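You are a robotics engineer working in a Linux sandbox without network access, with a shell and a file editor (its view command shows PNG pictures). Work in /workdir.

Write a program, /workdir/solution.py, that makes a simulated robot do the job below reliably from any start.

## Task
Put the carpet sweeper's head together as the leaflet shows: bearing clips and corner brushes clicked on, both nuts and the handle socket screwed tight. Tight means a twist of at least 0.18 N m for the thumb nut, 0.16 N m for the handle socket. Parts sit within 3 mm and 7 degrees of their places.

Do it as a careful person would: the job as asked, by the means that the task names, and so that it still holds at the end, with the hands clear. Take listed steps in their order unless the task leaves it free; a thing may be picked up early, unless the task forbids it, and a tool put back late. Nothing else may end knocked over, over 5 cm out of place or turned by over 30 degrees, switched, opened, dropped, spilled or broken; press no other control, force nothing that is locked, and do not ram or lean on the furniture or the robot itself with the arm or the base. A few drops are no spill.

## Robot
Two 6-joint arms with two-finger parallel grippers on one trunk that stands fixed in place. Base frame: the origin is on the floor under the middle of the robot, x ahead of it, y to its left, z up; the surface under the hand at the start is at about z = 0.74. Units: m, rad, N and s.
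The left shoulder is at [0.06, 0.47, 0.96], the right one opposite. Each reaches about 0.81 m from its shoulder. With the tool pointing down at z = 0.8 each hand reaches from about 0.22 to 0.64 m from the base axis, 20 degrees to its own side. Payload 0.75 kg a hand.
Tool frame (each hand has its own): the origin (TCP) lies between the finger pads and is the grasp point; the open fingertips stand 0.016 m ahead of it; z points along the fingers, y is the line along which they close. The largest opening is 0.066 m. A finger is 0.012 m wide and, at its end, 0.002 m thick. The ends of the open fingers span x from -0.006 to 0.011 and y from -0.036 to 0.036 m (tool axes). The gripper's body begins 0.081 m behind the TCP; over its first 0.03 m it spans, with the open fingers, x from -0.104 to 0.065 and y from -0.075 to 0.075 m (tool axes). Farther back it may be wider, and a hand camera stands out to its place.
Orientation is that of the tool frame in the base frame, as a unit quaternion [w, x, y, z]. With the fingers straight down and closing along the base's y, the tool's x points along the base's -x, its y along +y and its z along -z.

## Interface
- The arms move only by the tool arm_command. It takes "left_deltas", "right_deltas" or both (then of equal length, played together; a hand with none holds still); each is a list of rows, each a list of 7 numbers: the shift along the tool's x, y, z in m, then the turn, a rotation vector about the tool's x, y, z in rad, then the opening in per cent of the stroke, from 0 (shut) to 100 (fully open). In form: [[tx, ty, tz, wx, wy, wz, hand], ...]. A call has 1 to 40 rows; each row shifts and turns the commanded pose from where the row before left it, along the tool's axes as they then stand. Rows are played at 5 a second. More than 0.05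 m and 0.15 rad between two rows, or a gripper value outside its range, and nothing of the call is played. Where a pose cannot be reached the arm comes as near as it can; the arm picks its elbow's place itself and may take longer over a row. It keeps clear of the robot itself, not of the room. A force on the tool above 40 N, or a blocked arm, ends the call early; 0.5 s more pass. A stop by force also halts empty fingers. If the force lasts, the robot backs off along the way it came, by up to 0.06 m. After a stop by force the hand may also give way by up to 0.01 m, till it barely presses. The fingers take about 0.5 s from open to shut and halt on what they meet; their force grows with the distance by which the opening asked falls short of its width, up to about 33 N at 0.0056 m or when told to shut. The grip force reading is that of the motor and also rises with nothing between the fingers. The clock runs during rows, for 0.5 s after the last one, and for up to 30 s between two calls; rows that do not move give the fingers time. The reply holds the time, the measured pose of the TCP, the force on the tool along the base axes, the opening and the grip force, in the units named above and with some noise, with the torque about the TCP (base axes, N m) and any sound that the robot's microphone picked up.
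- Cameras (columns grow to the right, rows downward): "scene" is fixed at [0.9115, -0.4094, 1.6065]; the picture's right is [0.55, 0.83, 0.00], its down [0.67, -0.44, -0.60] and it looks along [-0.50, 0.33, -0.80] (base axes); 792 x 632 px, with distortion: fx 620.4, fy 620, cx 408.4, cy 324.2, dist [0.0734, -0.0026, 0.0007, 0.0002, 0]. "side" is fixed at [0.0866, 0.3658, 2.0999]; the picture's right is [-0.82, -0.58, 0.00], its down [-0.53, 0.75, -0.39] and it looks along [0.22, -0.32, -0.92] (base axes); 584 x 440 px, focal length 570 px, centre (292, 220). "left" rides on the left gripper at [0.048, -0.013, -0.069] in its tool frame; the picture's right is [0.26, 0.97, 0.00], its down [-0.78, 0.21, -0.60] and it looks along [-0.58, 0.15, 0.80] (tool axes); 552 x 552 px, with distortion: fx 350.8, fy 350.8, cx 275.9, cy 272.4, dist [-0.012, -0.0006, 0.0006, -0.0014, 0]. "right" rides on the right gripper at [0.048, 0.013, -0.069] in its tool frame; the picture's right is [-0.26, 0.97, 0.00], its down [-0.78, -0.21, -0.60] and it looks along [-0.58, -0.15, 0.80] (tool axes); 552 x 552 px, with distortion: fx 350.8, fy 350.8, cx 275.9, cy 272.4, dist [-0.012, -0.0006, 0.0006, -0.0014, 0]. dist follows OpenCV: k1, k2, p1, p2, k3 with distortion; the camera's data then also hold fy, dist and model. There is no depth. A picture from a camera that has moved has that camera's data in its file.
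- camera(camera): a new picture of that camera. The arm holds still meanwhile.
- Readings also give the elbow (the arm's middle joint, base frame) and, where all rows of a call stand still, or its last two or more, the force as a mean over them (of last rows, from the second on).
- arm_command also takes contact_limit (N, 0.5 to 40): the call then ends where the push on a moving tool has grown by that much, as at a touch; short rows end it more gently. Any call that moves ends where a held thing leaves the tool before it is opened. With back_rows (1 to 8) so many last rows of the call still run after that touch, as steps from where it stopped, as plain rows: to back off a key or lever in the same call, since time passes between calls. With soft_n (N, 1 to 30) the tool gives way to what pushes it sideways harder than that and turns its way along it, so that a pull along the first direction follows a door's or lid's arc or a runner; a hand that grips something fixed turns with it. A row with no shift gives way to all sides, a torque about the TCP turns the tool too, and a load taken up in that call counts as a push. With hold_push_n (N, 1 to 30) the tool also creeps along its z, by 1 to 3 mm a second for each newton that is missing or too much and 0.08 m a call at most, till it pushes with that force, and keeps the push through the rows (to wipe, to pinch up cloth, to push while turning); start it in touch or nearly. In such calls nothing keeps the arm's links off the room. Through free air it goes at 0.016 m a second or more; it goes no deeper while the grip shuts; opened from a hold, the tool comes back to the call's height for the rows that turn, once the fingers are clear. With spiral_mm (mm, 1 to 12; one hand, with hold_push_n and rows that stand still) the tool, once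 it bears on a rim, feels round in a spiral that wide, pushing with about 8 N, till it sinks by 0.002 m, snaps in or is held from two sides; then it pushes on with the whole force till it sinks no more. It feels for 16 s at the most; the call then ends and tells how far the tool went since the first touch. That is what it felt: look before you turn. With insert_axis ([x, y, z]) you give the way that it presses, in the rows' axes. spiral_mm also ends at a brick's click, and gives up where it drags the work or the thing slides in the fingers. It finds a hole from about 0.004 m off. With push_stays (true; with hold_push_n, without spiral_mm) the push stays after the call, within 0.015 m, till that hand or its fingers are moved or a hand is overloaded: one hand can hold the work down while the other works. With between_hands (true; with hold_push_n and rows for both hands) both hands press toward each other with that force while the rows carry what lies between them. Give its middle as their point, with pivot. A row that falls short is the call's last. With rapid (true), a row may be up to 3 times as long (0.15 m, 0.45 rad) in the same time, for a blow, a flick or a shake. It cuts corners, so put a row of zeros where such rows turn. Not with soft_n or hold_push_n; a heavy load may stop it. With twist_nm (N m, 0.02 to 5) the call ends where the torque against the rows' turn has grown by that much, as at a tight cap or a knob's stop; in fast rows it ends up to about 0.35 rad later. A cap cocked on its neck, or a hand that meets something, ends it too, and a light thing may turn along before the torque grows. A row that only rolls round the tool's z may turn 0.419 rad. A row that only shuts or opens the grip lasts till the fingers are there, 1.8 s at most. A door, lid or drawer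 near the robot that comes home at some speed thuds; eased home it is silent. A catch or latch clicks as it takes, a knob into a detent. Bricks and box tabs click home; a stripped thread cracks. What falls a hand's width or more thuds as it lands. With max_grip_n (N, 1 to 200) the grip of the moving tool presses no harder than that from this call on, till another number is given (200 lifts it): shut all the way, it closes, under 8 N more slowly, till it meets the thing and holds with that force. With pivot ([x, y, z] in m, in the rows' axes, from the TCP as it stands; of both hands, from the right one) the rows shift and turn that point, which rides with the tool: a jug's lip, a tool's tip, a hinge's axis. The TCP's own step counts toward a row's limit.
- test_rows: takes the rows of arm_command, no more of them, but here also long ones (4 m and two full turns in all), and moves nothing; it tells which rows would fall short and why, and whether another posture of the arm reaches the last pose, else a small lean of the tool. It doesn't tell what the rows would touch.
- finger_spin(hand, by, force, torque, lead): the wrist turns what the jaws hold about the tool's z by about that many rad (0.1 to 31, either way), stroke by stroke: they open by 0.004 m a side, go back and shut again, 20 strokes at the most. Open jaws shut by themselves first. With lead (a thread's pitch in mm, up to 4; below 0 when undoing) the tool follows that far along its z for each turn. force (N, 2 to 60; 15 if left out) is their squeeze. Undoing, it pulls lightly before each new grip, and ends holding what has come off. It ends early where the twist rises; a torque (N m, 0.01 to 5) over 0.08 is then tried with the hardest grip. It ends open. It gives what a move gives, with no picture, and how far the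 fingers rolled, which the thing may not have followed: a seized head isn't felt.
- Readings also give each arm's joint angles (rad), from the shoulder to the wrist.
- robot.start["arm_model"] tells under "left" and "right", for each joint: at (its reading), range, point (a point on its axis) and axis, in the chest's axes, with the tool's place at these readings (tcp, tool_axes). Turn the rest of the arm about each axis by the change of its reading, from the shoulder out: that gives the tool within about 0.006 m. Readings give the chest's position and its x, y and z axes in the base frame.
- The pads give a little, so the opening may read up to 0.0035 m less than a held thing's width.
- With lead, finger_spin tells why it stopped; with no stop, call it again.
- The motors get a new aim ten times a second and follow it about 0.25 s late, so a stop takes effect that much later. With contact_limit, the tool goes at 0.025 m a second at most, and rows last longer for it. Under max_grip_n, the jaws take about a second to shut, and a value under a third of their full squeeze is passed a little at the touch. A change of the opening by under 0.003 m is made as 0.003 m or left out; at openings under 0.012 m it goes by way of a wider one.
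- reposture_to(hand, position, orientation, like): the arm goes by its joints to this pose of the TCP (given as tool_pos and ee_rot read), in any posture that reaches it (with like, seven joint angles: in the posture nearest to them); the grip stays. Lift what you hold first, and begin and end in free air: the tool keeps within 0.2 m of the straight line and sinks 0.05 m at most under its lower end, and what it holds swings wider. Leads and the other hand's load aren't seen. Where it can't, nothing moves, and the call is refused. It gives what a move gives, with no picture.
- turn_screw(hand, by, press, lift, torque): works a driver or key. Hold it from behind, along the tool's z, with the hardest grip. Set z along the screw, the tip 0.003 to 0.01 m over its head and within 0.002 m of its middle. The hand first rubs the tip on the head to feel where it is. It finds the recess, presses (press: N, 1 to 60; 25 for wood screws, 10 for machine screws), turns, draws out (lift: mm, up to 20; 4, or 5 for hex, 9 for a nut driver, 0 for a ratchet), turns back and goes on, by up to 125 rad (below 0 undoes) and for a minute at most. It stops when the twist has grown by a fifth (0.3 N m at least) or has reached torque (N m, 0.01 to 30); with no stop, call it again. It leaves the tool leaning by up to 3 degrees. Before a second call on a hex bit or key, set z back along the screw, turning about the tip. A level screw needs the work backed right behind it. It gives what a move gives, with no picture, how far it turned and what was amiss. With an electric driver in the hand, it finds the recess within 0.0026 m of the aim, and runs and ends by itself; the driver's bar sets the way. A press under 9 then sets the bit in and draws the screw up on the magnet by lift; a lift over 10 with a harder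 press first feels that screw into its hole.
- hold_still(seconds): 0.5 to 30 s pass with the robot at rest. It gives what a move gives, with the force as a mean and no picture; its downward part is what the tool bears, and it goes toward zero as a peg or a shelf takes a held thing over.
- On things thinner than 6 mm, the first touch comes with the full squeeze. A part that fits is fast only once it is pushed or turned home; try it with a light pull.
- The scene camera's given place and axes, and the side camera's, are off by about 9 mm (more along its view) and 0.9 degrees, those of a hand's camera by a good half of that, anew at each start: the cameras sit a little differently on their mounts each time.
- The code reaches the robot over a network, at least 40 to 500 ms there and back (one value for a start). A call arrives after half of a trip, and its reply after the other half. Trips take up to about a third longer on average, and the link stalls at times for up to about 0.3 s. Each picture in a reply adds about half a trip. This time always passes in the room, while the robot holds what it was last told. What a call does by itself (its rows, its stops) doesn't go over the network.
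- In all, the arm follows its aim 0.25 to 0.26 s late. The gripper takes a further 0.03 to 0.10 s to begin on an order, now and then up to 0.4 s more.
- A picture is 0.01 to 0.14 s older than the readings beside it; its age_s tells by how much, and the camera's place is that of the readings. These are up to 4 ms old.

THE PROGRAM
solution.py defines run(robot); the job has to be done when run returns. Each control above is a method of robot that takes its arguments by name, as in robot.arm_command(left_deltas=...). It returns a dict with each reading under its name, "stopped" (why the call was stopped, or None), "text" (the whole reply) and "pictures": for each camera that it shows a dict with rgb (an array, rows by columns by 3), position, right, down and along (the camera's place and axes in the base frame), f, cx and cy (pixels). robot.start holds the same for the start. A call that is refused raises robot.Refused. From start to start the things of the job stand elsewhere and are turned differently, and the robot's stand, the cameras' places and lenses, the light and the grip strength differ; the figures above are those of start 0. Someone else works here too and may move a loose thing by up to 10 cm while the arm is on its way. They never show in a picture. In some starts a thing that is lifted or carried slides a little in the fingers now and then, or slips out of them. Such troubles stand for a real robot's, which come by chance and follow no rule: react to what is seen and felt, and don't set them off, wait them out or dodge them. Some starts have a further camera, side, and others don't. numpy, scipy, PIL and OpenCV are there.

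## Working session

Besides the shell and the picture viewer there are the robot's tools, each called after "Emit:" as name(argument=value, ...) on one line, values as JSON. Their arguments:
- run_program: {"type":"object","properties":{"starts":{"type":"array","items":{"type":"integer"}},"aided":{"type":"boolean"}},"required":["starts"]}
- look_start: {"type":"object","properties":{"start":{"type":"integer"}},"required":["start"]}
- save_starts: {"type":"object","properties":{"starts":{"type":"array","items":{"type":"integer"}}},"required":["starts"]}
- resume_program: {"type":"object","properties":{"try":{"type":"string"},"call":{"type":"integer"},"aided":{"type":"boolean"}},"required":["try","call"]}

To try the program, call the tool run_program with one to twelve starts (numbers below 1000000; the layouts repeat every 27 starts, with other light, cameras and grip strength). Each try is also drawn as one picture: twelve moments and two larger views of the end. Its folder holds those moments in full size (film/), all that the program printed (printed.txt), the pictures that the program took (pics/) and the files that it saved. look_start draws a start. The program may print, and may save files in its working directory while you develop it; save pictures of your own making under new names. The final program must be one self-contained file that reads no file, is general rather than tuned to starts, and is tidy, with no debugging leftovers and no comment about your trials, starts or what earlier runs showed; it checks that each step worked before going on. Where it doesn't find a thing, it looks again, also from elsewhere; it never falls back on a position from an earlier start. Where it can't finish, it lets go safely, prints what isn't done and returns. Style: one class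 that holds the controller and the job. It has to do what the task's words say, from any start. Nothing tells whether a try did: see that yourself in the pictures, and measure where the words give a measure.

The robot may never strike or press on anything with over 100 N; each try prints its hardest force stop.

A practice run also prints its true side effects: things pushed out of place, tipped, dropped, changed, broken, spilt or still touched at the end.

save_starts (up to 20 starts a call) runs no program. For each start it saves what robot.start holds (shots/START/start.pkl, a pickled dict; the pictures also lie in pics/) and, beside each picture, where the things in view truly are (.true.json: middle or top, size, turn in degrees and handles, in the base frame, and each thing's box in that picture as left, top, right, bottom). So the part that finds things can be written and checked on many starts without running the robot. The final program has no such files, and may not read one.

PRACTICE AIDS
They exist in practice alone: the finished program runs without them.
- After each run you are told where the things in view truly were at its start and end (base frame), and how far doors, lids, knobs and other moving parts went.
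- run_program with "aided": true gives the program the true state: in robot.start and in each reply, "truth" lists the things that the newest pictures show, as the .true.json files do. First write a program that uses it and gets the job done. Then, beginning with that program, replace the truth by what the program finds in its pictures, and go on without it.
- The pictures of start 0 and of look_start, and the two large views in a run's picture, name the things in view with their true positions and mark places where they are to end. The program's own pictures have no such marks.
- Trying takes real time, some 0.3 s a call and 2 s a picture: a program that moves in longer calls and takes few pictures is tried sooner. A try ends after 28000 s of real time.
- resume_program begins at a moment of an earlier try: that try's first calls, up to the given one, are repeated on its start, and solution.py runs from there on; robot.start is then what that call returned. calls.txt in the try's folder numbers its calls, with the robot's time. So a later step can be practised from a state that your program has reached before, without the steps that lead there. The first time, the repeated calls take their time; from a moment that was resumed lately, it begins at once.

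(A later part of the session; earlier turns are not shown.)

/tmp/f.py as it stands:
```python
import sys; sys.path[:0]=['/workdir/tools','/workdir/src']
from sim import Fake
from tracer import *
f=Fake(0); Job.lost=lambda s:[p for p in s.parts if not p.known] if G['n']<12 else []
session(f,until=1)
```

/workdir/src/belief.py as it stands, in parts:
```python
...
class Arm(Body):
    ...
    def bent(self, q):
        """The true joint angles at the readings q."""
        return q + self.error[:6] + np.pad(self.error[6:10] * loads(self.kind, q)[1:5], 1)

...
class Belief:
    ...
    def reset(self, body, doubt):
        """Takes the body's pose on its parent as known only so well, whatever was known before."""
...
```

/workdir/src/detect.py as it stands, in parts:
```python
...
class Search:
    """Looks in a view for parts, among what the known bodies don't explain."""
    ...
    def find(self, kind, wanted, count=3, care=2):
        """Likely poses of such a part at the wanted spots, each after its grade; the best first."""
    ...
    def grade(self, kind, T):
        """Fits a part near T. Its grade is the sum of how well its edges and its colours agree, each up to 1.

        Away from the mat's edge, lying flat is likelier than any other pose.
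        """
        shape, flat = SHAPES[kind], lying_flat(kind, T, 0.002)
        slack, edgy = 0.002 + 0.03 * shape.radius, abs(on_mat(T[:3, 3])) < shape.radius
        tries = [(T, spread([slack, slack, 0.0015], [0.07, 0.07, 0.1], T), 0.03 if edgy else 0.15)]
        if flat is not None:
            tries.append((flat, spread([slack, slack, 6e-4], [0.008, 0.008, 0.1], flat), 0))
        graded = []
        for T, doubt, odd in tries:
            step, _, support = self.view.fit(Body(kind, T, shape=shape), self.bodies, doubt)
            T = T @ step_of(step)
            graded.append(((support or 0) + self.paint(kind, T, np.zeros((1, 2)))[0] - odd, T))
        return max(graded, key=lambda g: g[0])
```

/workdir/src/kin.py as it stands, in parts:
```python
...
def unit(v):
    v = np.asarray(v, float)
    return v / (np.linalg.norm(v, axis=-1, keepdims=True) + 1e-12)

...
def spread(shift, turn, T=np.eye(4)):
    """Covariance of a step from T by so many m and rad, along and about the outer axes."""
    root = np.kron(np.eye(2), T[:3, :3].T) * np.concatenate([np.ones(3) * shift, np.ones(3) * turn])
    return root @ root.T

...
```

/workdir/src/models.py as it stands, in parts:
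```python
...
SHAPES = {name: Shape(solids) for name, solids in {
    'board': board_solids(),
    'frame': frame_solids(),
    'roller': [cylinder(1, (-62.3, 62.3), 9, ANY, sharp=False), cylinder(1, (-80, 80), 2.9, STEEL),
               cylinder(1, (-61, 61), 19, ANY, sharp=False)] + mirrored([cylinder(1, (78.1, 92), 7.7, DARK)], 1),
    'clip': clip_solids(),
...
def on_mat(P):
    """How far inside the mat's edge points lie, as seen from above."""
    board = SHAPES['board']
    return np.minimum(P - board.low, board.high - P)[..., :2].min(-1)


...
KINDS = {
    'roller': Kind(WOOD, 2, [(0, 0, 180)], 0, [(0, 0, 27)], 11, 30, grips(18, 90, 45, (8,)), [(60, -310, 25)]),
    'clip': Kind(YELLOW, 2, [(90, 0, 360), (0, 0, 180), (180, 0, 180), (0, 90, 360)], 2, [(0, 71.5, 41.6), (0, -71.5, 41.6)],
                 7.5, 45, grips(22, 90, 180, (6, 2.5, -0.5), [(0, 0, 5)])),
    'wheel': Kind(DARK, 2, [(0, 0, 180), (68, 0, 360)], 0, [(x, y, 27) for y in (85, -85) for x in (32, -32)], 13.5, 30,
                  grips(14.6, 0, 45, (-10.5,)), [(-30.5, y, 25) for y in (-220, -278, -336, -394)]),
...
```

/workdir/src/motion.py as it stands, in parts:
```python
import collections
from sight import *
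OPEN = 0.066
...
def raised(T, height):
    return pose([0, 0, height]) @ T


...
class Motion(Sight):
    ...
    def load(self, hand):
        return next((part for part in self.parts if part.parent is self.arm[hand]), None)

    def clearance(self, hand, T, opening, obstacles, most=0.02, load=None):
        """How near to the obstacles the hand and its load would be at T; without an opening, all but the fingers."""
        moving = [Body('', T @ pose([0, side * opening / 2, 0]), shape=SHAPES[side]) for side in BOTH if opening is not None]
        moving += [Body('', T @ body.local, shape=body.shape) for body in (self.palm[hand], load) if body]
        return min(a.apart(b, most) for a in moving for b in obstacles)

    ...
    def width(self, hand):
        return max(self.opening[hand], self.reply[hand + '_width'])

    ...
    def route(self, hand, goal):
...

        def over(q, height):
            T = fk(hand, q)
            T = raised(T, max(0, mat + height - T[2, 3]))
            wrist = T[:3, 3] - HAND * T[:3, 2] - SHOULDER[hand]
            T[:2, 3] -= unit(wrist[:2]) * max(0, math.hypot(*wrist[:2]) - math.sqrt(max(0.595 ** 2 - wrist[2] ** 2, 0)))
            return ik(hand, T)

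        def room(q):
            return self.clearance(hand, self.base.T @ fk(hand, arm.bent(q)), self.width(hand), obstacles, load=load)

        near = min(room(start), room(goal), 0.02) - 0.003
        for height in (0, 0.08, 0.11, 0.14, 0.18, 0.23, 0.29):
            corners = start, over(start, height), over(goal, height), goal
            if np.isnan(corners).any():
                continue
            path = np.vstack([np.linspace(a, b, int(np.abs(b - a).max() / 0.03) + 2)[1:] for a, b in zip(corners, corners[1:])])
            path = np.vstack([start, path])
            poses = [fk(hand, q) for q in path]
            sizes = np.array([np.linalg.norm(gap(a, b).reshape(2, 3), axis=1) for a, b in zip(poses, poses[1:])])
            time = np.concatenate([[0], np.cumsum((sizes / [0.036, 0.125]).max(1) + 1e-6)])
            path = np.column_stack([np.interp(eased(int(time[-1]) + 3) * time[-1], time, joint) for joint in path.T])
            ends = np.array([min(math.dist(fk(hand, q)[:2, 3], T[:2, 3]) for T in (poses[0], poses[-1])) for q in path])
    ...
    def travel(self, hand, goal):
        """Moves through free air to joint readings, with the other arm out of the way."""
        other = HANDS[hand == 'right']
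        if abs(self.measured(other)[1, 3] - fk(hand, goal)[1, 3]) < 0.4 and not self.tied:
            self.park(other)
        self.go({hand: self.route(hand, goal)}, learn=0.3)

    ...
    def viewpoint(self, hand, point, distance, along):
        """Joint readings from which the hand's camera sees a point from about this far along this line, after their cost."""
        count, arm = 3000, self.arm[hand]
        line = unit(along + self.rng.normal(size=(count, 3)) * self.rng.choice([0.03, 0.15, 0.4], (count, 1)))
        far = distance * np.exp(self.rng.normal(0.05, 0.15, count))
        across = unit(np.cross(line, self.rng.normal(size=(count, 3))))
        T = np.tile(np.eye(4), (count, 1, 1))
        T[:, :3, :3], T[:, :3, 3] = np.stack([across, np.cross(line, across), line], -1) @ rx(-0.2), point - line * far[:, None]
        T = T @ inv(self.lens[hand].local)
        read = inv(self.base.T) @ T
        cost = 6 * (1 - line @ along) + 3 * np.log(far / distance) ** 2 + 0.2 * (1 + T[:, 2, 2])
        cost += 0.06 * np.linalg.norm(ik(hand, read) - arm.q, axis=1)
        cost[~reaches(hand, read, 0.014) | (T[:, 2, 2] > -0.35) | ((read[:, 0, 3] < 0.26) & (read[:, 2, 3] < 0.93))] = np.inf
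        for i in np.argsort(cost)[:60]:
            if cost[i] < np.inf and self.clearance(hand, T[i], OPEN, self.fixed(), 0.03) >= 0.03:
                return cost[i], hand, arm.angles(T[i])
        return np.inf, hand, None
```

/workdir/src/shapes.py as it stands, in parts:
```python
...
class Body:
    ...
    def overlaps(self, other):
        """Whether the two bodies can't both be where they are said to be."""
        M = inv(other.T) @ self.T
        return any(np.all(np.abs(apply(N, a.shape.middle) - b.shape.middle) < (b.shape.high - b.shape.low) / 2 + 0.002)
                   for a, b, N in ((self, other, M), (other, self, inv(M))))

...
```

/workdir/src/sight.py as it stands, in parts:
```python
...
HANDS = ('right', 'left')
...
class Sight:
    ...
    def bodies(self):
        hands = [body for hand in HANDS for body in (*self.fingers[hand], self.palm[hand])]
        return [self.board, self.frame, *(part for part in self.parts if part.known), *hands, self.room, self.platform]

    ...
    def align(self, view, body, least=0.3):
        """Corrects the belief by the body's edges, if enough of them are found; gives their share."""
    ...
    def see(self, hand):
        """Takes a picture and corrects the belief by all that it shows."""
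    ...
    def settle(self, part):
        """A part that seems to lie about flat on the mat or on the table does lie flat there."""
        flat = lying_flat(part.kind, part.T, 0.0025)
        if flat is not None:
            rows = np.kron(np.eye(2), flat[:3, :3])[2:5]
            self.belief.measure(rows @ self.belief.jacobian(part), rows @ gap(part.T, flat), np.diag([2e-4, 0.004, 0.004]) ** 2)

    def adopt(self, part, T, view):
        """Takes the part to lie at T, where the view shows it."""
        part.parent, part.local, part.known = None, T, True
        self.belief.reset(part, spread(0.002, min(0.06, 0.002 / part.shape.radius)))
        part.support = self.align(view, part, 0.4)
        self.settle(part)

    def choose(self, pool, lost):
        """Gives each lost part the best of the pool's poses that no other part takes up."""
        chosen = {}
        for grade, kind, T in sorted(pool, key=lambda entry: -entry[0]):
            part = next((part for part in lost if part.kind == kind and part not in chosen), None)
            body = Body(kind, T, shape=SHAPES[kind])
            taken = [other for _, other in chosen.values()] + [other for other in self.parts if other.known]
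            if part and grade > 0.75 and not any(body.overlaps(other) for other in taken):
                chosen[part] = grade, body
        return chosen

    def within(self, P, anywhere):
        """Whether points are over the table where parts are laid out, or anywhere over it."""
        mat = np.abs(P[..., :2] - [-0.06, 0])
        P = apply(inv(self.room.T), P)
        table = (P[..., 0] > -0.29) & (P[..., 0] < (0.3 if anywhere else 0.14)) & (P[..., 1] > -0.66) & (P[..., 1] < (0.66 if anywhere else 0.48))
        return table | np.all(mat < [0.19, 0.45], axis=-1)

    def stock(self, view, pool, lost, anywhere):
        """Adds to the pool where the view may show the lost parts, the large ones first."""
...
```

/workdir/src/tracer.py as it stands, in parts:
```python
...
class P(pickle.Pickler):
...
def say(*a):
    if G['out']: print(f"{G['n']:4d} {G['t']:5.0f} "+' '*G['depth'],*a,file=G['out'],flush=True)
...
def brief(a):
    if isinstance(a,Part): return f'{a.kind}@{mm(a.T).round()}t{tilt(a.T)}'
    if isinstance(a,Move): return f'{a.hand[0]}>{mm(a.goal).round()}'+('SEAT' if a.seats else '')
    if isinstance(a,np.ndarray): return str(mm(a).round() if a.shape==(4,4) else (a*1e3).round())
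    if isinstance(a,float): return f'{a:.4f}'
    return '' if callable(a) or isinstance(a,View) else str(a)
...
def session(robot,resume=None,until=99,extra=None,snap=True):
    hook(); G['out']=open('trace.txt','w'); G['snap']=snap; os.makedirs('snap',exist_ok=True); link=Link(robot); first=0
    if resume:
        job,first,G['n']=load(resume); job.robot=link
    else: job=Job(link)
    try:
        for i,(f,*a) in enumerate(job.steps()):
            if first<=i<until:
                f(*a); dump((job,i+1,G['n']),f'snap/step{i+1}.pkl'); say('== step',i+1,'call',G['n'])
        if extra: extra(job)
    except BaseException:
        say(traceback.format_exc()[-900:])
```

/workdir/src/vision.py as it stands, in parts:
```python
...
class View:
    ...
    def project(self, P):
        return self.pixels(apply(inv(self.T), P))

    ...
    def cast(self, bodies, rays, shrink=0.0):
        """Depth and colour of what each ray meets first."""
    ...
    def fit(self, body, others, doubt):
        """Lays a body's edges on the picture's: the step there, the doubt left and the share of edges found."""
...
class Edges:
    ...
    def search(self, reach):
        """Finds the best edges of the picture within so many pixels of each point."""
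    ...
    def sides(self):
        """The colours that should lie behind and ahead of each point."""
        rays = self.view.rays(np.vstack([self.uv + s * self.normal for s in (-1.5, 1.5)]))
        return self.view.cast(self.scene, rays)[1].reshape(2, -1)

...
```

View /workdir/v/a.png

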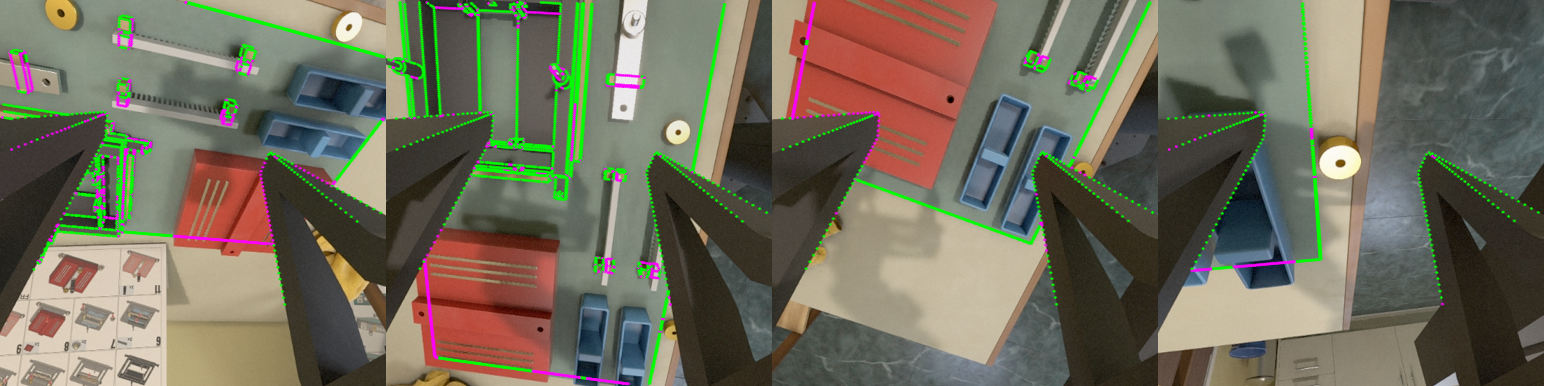

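```bash
cd /workdir; export OMP_NUM_THREADS=1; python - <<'E'
s=open('src/detect.py').read()
s=s.replace("""        slack, edgy = 0.002 + 0.03 * shape.radius, abs(on_mat(T[:3, 3])) < shape.radius
        tries = [(T, spread([slack, slack, 0.0015], [0.07, 0.07, 0.1], T), 0.03 if edgy else 0.15)]
""","""        slack = 0.002 + 0.03 * shape.radius
        leans = abs(on_mat(T[:3, 3])) < shape.radius and abs(KINDS[kind].rests[0][0][2] @ T[2, :3]) > 0.55 or kind == 'socket'
        tries = [(T, spread([slack, slack, 0.0015], [0.07, 0.07, 0.1], T), 0.04 if leans else 0.2)]
""".replace(" or kind == 'socket'",""))
open('src/detect.py','w').write(s)

s=open('src/sight.py').read()
a=s.index("    def adopt"); b=s.index("    def choose")
s=s[:a]+'''    def adopt(self, part, T, view, doubt=0.002):
        """Takes the part to lie at T, where the view shows it."""
        part.parent, part.local, part.known = None, T, True
        self.belief.reset(part, spread(doubt, min(25, 1 / part.shape.radius) * doubt))
        self.settle(part)
        part.support = self.align(view, part, 0.4)

'''+s[b:]
s=s.replace("(0.3 if anywhere else 0.14)","np.where(anywhere & (np.abs(P[..., 1]) > 0.27), 0.3, 0.132)").replace("(0.66 if anywhere else 0.48)","(0.66 if anywhere else 0.46)")
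open('src/sight.py','w').write(s)

s=open('src/motion.py').read()
a=s.index("        def over(q"); b=s.index("            if np.isnan(corners)")
s=s[:a]+'''        def over(q, height, inward):
            T = fk(hand, q)
            T = raised(T, max(0, mat + height - T[2, 3]))
            T[:2, 3] += inward * (SHOULDER[hand][:2] * [6, 0.55] - T[:2, 3])
            wrist = T[:3, 3] - HAND * T[:3, 2] - SHOULDER[hand]
            T[:2, 3] -= unit(wrist[:2]) * max(0, math.hypot(*wrist[:2]) - math.sqrt(max(0.595 ** 2 - wrist[2] ** 2, 0)))
            return ik(hand, T)

        def room(q):
            return self.clearance(hand, self.base.T @ fk(hand, arm.bent(q)), self.width(hand), obstacles, load=load)

        near = min(room(start), room(goal), 0.02) - 0.003
        for inward, height in itertools.product((0, 0.3, 0.8), (0, 0.08, 0.11, 0.14, 0.18, 0.23, 0.29)):
            corners = start, over(start, height, 0), over(start, height, inward), over(goal, height, inward), over(goal, height, 0), goal
'''+s[b:]
s=s.replace("""        far = distance * np.exp(self.rng.normal(0.05, 0.15, count))""","""        far = distance * np.exp(np.abs(self.rng.normal(size=count)) * self.rng.choice([-0.08, 0.15, 0.4], count))""").replace("np.argsort(cost)[:60]","np.argsort(cost)[:300]")
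open('src/motion.py','w').write(s)
E
cat > src/seek.py <<'E'
from plan import *


class Seek(Plan):
    def look_at(self, point, distance, along=-UP):
        """A view of the point by the hand that gets there best; None if neither does."""
        options = [self.viewpoint(hand, point, distance, unit(along)) for hand in HANDS if not self.load(hand)]
        for cost, hand, q in sorted(options, key=lambda option: option[0]):
            if cost < np.inf:
                self.opening[hand] = OPEN
                with contextlib.suppress(Trouble):
                    self.travel(hand, q)
                    return self.see(hand)

    def lost(self):
        return [part for part in self.parts if not part.known]

    def examine(self, kind, T):
        """Looks closely, from up to three sides, at where a part of this kind seems to be, and adopts what lies there."""
        radius, point, searches, pool = SHAPES[kind].radius, T[:3, 3], [], []
        kinds = sorted({part.kind for part in self.lost() if part.kind == kind or max(radius, part.shape.radius) < 0.035})
        side = T[:3, 2] * np.sign(T[0, 2]) * 1.6 if kind == 'socket' and abs(T[2, 2]) < 0.5 else np.array([0.8, 0.6 * np.sign(-point[1] - 0.05), 0])
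        for enough in (1.3, 1.1, 0.85):
            view = self.look_at(point, 0.13 + 1.2 * radius, 0.45 * side - UP)
            side = rz(2.2) @ side
            if view is None or not kinds:
                continue
            searches.append(Search(view, self.bodies()))
            pool += [(kind, T)] * (kind in kinds) + [(name, found[1]) for name in kinds for found in searches[-1].find(
                name, lambda P: np.linalg.norm((P - point)[..., :2], axis=-1) < radius + 0.025, 2, 3)]
            graded = []
            for name, pose_found in pool:
                fits = [search.grade(name, pose_found) for search in searches]
                graded.append((np.mean([fit[0] for fit in fits]), name, fits[-1][1]))
            chosen = self.choose(graded, self.lost())
            if not chosen and len(searches) > 1 or max((entry[0] for entry in graded), default=0) < 0.45:
                return
            for part, (grade, body) in list(chosen.items())[:1]:
                if grade > enough:
                    return self.adopt(part, body.T, view)

    def seek(self, near=None):
        """Looks over the table for the lost parts, from near a point on; then closer and from other sides."""
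        for distance, anywhere, along in ((0.3, near is not None, [0.15, 0, -1]), (0.25, True, [0.3, 0.4, -1]), (0.2, True, [0, -0.4, -1])):
            spots = np.mgrid[-0.27:0.3:0.03, -0.63:0.64:0.03, :1].reshape(3, -1).T
            spots = spots[self.within(spots, anywhere)]
            centre = np.array([-0.1, -0.25, 0]) if near is None else near * [1, 1, 0]
            while len(spots) and self.lost():
                first = spots[(np.linalg.norm(spots - centre, axis=1) - 3 * np.minimum(on_mat(spots) + 0.05, 0)).argmin()]
                middle = spots[np.linalg.norm(spots - first, axis=1) < distance / 2].mean(0)
                view = self.look_at(middle, distance, along)
                seen = (np.linalg.norm(spots - middle, axis=1) < 0.06) | np.all(spots == first, axis=1)
                if view:
                    rays, uv = spots + 0.01 * UP - view.T[:3, 3], view.project(spots)
                    hidden = view.cast([body for body in self.bodies() if body.parent in self.arm.values()], rays, -0.006)[0] < 1
                    seen |= ~hidden & np.all(np.abs(uv - view.c) < 0.43 * view.size, axis=1) & (np.linalg.norm(rays, axis=1) < 1.5 * distance)
                    self.take_stock(view, anywhere)
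                spots = spots[~seen]

    def take_stock(self, view, anywhere):
        """Adopts the lost parts that the view shows in their cradles, and examines the others that it may show."""
        pool, loose = [], []
        self.stock(view, pool, self.lost(), anywhere)
        for part, (grade, body) in self.choose(pool, self.lost()).items():
            cradle = [T for T in KINDS[part.kind].cradles if math.dist(T[:3, 3], body.T[:3, 3]) < 0.004 and grade > 1.3]
            if cradle:
                self.adopt(part, cradle[0], view, 0.0007)
            else:
                loose.append(body)
        for body in loose:
            if not any(body.overlaps(part) for part in self.parts if part.known):
                self.examine(body.kind, body.T)
E
sed -i 's/^import collections/import collections\nimport contextlib/' src/motion.py
python - <<'E'
s=open('/workdir/src/tracer.py').read()
s=s.replace("if isinstance(a,Part): return f'","if isinstance(a,Part): return a.kind if not a.known else f'")
s=s.replace("say(traceback.format_exc()[-900:])","say(' | '.join(l.strip()[-70:] for l in traceback.format_exc().split('\\n') if 'tracer' not in l and '^' not in l and 'f(s,*a' not in l)[-600:])")
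open('/workdir/src/tracer.py','w').write(s)
E
cd /tmp; timeout 250 python /tmp/f.py; tail -3 /tmp/trace.txt | cut -c1-600
```

```text
  13     9   see r b0.00 f0.00 
  13     9   stock cpu 0.0
  13     9  == step 1 call 13
```

Emit:
run_program(starts=[0,5,7], aided=true)

```text
start 0: the program ran to its end; ended at 392 s after 170 calls; force stops 0; side effects: none; picture: runs/017_start0/film.png
truly, at the start (base frame, m): brush roller middle [0.62, -0.335, 0.773], turned 0.0 degrees; sweeper wheel middle [0.529, -0.245, 0.773], turned 0.0 degrees; sweeper wheel middle [0.529, -0.303, 0.773], turned 0.0 degrees; fluff pan middle [0.422, 0.353, 0.771], turned -74.0 degrees; brush comb middle [0.415, 0.135, 0.771], turned -90.0 degrees; sweeper wheel middle [0.529, -0.361, 0.773], turned 0.0 degrees; sweeper wheel middle [0.529, -0.419, 0.773], turned 0.0 degrees; fluff pan middle [0.352, 0.315, 0.771], turned -90.0 degrees; brush comb middle [0.355, 0.135, 0.771], turned -90.0 degrees; sweeper hood middle [0.57, 0.275, 0.772], turned -90.0 degrees; handle yoke middle [0.415, -0.085, 0.775], turned 0.0 degrees; bearing clip middle [0.4, -0.324, 0.752], turned -68.0 degrees; corner brush middle [0.381, -0.243, 0.759], turned -104.0 degrees; thumb nut middle [0.314, 0.085, 0.752], turned 154.0 degrees; bearing clip middle [0.453, -0.189, 0.752], turned 113.0 degrees; corner brush middle [0.392, -0.46, 0.759], turned 90.0 degrees
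truly, at the end (base frame, m): brush roller middle [0.62, -0.335, 0.773], turned 0.0 degrees; sweeper wheel middle [0.529, -0.245, 0.773], turned 0.0 degrees; sweeper wheel middle [0.529, -0.303, 0.773], turned 0.0 degrees; fluff pan middle [0.422, 0.353, 0.771], turned -74.0 degrees; brush comb middle [0.415, 0.135, 0.771], turned -90.0 degrees; sweeper wheel middle [0.529, -0.361, 0.773], turned 0.0 degrees; sweeper wheel middle [0.529, -0.419, 0.773], turned 0.0 degrees; fluff pan middle [0.347, 0.345, 0.771], turned -90.0 degrees; brush comb middle [0.355, 0.135, 0.771], turned -90.0 degrees; sweeper hood middle [0.57, 0.275, 0.772], turned -90.0 degrees; handle yoke middle [0.415, -0.085, 0.775], turned 0.0 degrees; bearing clip middle [0.4, -0.324, 0.752], turned -68.0 degrees; corner brush middle [0.381, -0.243, 0.759], turned -104.0 degrees; thumb nut middle [0.314, 0.085, 0.752], turned 154.0 degrees; bearing clip middle [0.453, -0.189, 0.752], turned 113.0 degrees; corner brush middle [0.392, -0.46, 0.759], turned 90.0 degrees

start 5: the program ran to its end; ended at 173 s after 76 calls; force stops 0; side effects: sweep hood is still touched; picture: runs/017_start5/film.png
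truly, at the start (base frame, m): brush roller middle [0.62, -0.335, 0.773], turned 0.0 degrees; sweeper wheel middle [0.529, -0.245, 0.773], turned 0.0 degrees; sweeper wheel middle [0.529, -0.303, 0.773], turned 0.0 degrees; fluff pan middle [0.309, 0.149, 0.769], turned -92.0 degrees; brush comb middle [0.415, 0.135, 0.771], turned -90.0 degrees; sweeper wheel middle [0.529, -0.361, 0.773], turned 0.0 degrees; sweeper wheel middle [0.529, -0.419, 0.773], turned 0.0 degrees; fluff pan middle [0.352, 0.315, 0.771], turned -90.0 degrees; brush comb middle [0.355, 0.135, 0.771], turned -90.0 degrees; sweeper hood middle [0.587, 0.321, 0.772], turned -174.0 degrees; handle yoke middle [0.415, -0.085, 0.775], turned 0.0 degrees; bearing clip middle [0.409, -0.209, 0.752], turned 33.0 degrees; corner brush middle [0.362, -0.227, 0.759], turned -111.0 degrees; thumb nut middle [0.424, 0.035, 0.755], turned -90.0 degrees; bearing clip middle [0.59, -0.216, 0.752], turned -69.0 degrees; corner brush middle [0.336, -0.15, 0.759], turned -157.0 degrees
truly, at the end (base frame, m): brush roller middle [0.62, -0.335, 0.773], turned 0.0 degrees; sweeper wheel middle [0.529, -0.245, 0.773], turned 0.0 degrees; sweeper wheel middle [0.529, -0.303, 0.773], turned 0.0 degrees; fluff pan middle [0.309, 0.149, 0.769], turned -92.0 degrees; brush comb middle [0.415, 0.135, 0.771], turned -90.0 degrees; sweeper wheel middle [0.529, -0.361, 0.773], turned 0.0 degrees; sweeper wheel middle [0.529, -0.419, 0.773], turned 0.0 degrees; fluff pan middle [0.352, 0.315, 0.771], turned -90.0 degrees; brush comb middle [0.355, 0.135, 0.771], turned -90.0 degrees; sweeper hood middle [0.588, 0.321, 0.821], turned -174.0 degrees; handle yoke middle [0.415, -0.085, 0.775], turned 0.0 degrees; bearing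 clip middle [0.409, -0.209, 0.752], turned 33.0 degrees; corner brush middle [0.362, -0.227, 0.759], turned -111.0 degrees; thumb nut middle [0.424, 0.035, 0.755], turned -90.0 degrees; bearing clip middle [0.59, -0.216, 0.752], turned -70.0 degrees; corner brush middle [0.336, -0.15, 0.759], turned -157.0 degrees

start 7: the program ran to its end; ended at 267 s after 124 calls; force stops 0; side effects: none; picture: runs/017_start7/film.png
truly, at the start (base frame, m): brush roller middle [0.67, -0.285, 0.773], turned 0.0 degrees; sweeper wheel middle [0.579, -0.195, 0.773], turned 0.0 degrees; sweeper wheel middle [0.579, -0.253, 0.773], turned 0.0 degrees; fluff pan middle [0.472, 0.365, 0.771], turned -90.0 degrees; brush comb middle [0.465, 0.185, 0.771], turned -90.0 degrees; sweeper wheel middle [0.579, -0.311, 0.773], turned 0.0 degrees; sweeper wheel middle [0.579, -0.369, 0.773], turned 0.0 degrees; fluff pan middle [0.402, 0.365, 0.771], turned -90.0 degrees; brush comb middle [0.405, 0.185, 0.771], turned -90.0 degrees; sweeper hood middle [0.686, 0.376, 0.771], turned 90.0 degrees; handle yoke middle [0.465, -0.035, 0.775], turned 0.0 degrees; bearing clip middle [0.521, -0.265, 0.752], turned -59.0 degrees; corner brush middle [0.414, -0.386, 0.759], turned -91.0 degrees; thumb nut middle [0.489, 0.085, 0.755], turned -81.0 degrees; bearing clip middle [0.527, -0.228, 0.752], turned -87.0 degrees; corner brush middle [0.405, -0.274, 0.759], turned 12.0 degrees
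truly, at the end (base frame, m): brush roller middle [0.67, -0.285, 0.773], turned 0.0 degrees; sweeper wheel middle [0.579, -0.195, 0.773], turned 0.0 degrees; sweeper wheel middle [0.579, -0.253, 0.773], turned 0.0 degrees; fluff pan middle [0.472, 0.365, 0.771], turned -90.0 degrees; brush comb middle [0.465, 0.185, 0.771], turned -90.0 degrees; sweeper wheel middle [0.579, -0.311, 0.773], turned 0.0 degrees; sweeper wheel middle [0.579, -0.369, 0.773], turned 0.0 degrees; fluff pan middle [0.416, 0.032, 0.771], turned -105.0 degrees; brush comb middle [0.405, 0.185, 0.771], turned -90.0 degrees; sweeper hood middle [0.616, 0.303, 0.772], turned 90.0 degrees; handle yoke middle [0.465, -0.035, 0.775], turned 0.0 degrees; bearing clip middle [0.521, -0.265, 0.752], turned -59.0 degrees; corner brush middle [0.414, -0.386, 0.759], turned -91.0 degrees; thumb nut middle [0.489, 0.085, 0.755], turned -81.0 degrees; bearing clip middle [0.527, -0.228, 0.752], turned -87.0 degrees; corner brush middle [0.405, -0.274, 0.759], turned 12.0 degrees
```

```bash
cd /workdir; cat > tools/tr.sh <<'E'
#!/bin/bash
# tr.sh run_start [from-call] [to-call] : compact trace
r=$(printf "%03d" ${1%_*}); awk -v a=${2:-0} -v b=${3:-99999} '$1>=a && $1<=b' /workdir/runs/${r}_start${1#*_}/trace.txt | sed 's/  */ /g; s/\[ /[/g; s/\. / /g; s/\.\]/]/g; s/^ //' | cut -c1-${W:-190}
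E
chmod +x tools/tr.sh; for s in 0 5 7; do echo "--$s"; tools/tr.sh 17_$s | awk '/== step 1/{f=1} f' | head -70; done | head -120
```

```text
--0
168 388 == step 1 call 168
168 388 tidy
168 388 plan pan@[-208 340 23]t0 l>[-170 262 23] lean 0 0 goal tilt 0 cpu 0.2
168 388 pick pan@[-208 340 23]t0 l>[-170 262 23]
170 391 see l b0.54 f0.00 pan s0.05 [-208.1 340.5 23 ] t0
170 391 TROUBLE the pan is not where it was
170 391 Traceback (most recent call last): | b,i+1,G['n']),f'snap/step{i+1}.pkl'); say('== step',i+1,'call',G['n']) | File "/workdir/src/work.py", line 160, in tidy | self.pick(part, move) |
--5
66 156 == step 1 call 66
66 156 tidy
66 156 plan hood@[27 346 24]t0 l>[-26 278 24] lean 0 0 goal tilt 0 cpu 0.5
66 156 pick hood@[27 346 24]t0 l>[-26 278 24]
68 163 see l b0.00 f0.00 hood s0.79 [27.2 346.2 24.5] t0
69 166 shift l miss [0.8 0.2 1.3] F [2 -0 3] w49.9
70 166 see l b0.00 f0.00 hood s0.76 [27.2 346.2 24.5] t0
71 167 shift l miss [-1.3 0.4 -0.4] F [-8 3 4] w49.9
72 167 see l b0.00 f0.00 hood s0.71 [27.2 346.2 24.5] t0
73 169 shift l miss [-0 0.3 -0.5] F [-9 2 2] w49.9
74 169 see l b0.00 f0.00 hood s0.72 [27.2 346.2 24.5] t0
75 170 grip l 0.0 -> 33.4
76 173 shift l miss [0.6 -0.4 -1.9] F [-1 0 -7] w33.4
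76 173 put hood@[28 346 73]t0 l>[-26 278 24]
76 173 TROUBLE no free way for the left arm
76 173 Traceback (most recent call last): | b,i+1,G['n']),f'snap/step{i+1}.pkl'); say('== step',i+1,'call',G['n']) | File "/workdir/src/work.py", line 161, in tidy | self.put(part, move) | F
--7
90 215 == step 1 call 90
90 215 tidy
90 215 plan hood@[75 352 24]t3 l>[6 278 24] lean 28 30 goal tilt 0 cpu 0.6
90 215 pick hood@[75 352 24]t3 l>[6 278 24]
92 220 see l b0.00 f0.00 hood s0.77 [75 352 24.4] t3
93 222 shift l miss [0.9 -0 1.2] F [3 -0 2] w50.1
94 222 see l b0.00 f0.00 hood s0.78 [75 352 24.4] t3
95 224 shift l miss [0.2 -0.2 1.1] F [4 -0 4] w50.1
96 224 see l b0.00 f0.00 hood s0.74 [75 352 24.4] t3
97 226 grip l 0.0 -> 33.3
98 228 shift l miss [-2.7 -0.5 -4.9] F [-1 -0 -7] w33.3
98 228 put hood@[72 351 70]t3 l>[6 278 24]
100 232 see l b0.00 f0.00 hood s0.73 [5 278.8 47.8] t0 in hand [12.7 0.1 28.7]
101 234 shift l miss [-0.6 1.5 -2.4] F [1 -0 2] w33.3
102 234 see l b0.00 f0.00 hood s0.73 [5.1 279.9 27.2] t0 in hand [12.5 0.2 28.8]
103 235 shift l miss [-0.4 0.5 1.6] F [-8 4 5] w33.3
103 235 release hood@[6 279 26]t0 l>[6 278 24]
104 237 grip l 44.0 -> 44.4
105 240 shift l miss [-0.4 -0.2 2.2] F [-2 0 -6] w44.4
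106 240 see l b0.81 f0.00 hood s0.78 [5.4 278.3 24.6] t0
106 240 plan pan@[-209 340 23]t0 l>[-194 6 23] lean 15 15 goal tilt 0 cpu 0.2
106 240 pick pan@[-209 340 23]t0 l>[-194 6 23]
108 243 see l b0.79 f0.00 pan s0.55 [-208.5 339.7 22.9] t1
109 245 shift l miss [0.4 -0.2 1.1] F [2 -0 4] w27.3
110 245 see l b0.80 f0.00 pan s0.51 [-208.3 339.7 23 ] t1
111 247 shift l miss [0.3 0.2 0.3] F [2 -0 4] w27.3
112 247 see l b0.79 f0.00 pan s0.54 [-208.1 339.6 23 ] t0
113 248 grip l 0.0 -> 10.8
114 250 shift l miss [-1.6 -0.1 -0.4] F [-2 2 -7] w10.8
114 250 put pan@[-210 340 48]t1 l>[-194 6 23]
116 254 see l b0.60 f0.67 pan s0.57 [-195.5 6.1 54.4] t1 in hand [7.1 0 23.5]
117 256 shift l miss [0.1 -0.1 0.3] F [2 -3 3] w10.8
118 256 see l b0.65 f0.71 pan s0.55 [-194.1 5.7 28.4] t1 in hand [7.1 0 23.4]
119 258 shift l miss [-0.1 0.5 0.2] F [1 -3 3] w10.8
119 258 release pan@[-194 6 23]t0 l>[-194 6 23]
120 260 grip l 21.6 -> 21.9
121 262 shift l miss [0.5 -0.4 2.8] F [0 -1 -5] w21.9
122 262 see l b0.69 f0.66 pan s0.58 [-194 6.5 22.6] t1
122 262 plan socket@[-98 -427 11]t90 r>[-146 -210 35] lean 30 60 goal tilt 0 cpu 2.0
122 262 pick socket@[-98 -427 11]t90 r>[-146 -210 35]
124 267 see r b0.79 f0.00 socket s0.10 [-97.7 -426.6 11.1] t90
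124 267 TROUBLE the socket is not where it was
124 267 Traceback (most recent call last): | b,i+1,G['n']),f'snap/step{i+1}.pkl'); say('== step',i+1,'call',G['n']) | File "/workdir/src/work.py", line 160, in tidy | self.pick(part, move) |
```

```bash
cd /workdir; wc -l src/*.py tools/*
```

```text
    93 src/belief.py
   125 src/detect.py
    71 src/dev.py
     9 src/devlog.py
   136 src/kin.py
   159 src/models.py
   215 src/motion.py
   120 src/plan.py
    72 src/seek.py
   133 src/shapes.py
   162 src/sight.py
    94 src/tracer.py
   171 src/vision.py
   179 src/work.py
    19 tools/ba0.py
     9 tools/cam.py
    19 tools/col0.py
    20 tools/col1.py
     4 tools/crop.py
    18 tools/draw.py
     5 tools/dump.py
    19 tools/fing0.py
    39 tools/fing1.py
    49 tools/fing2.py
    48 tools/fit0.py
    60 tools/fit1.py
    26 tools/fit2.py
    24 tools/fric0.py
    15 tools/fric1.py
    28 tools/mk_close.py
    45 tools/models0.py
    50 tools/models1.py
    10 tools/mos.py
    16 tools/ortho.py
    52 tools/pfit.py
    17 tools/plot.py
    12 tools/replay.py
    27 tools/sim.py
    28 tools/snap.py
    19 tools/t_board.py
    15 tools/t_close.py
    29 tools/t_det.py
    11 tools/t_hue.py
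    22 tools/t_inv.py
    14 tools/t_palm.py
    32 tools/t_plan.py
     3 tools/tr.sh
     6 tools/tri.py
    13 tools/zoom.py
    10 tools/zz.py
  2572 total
```

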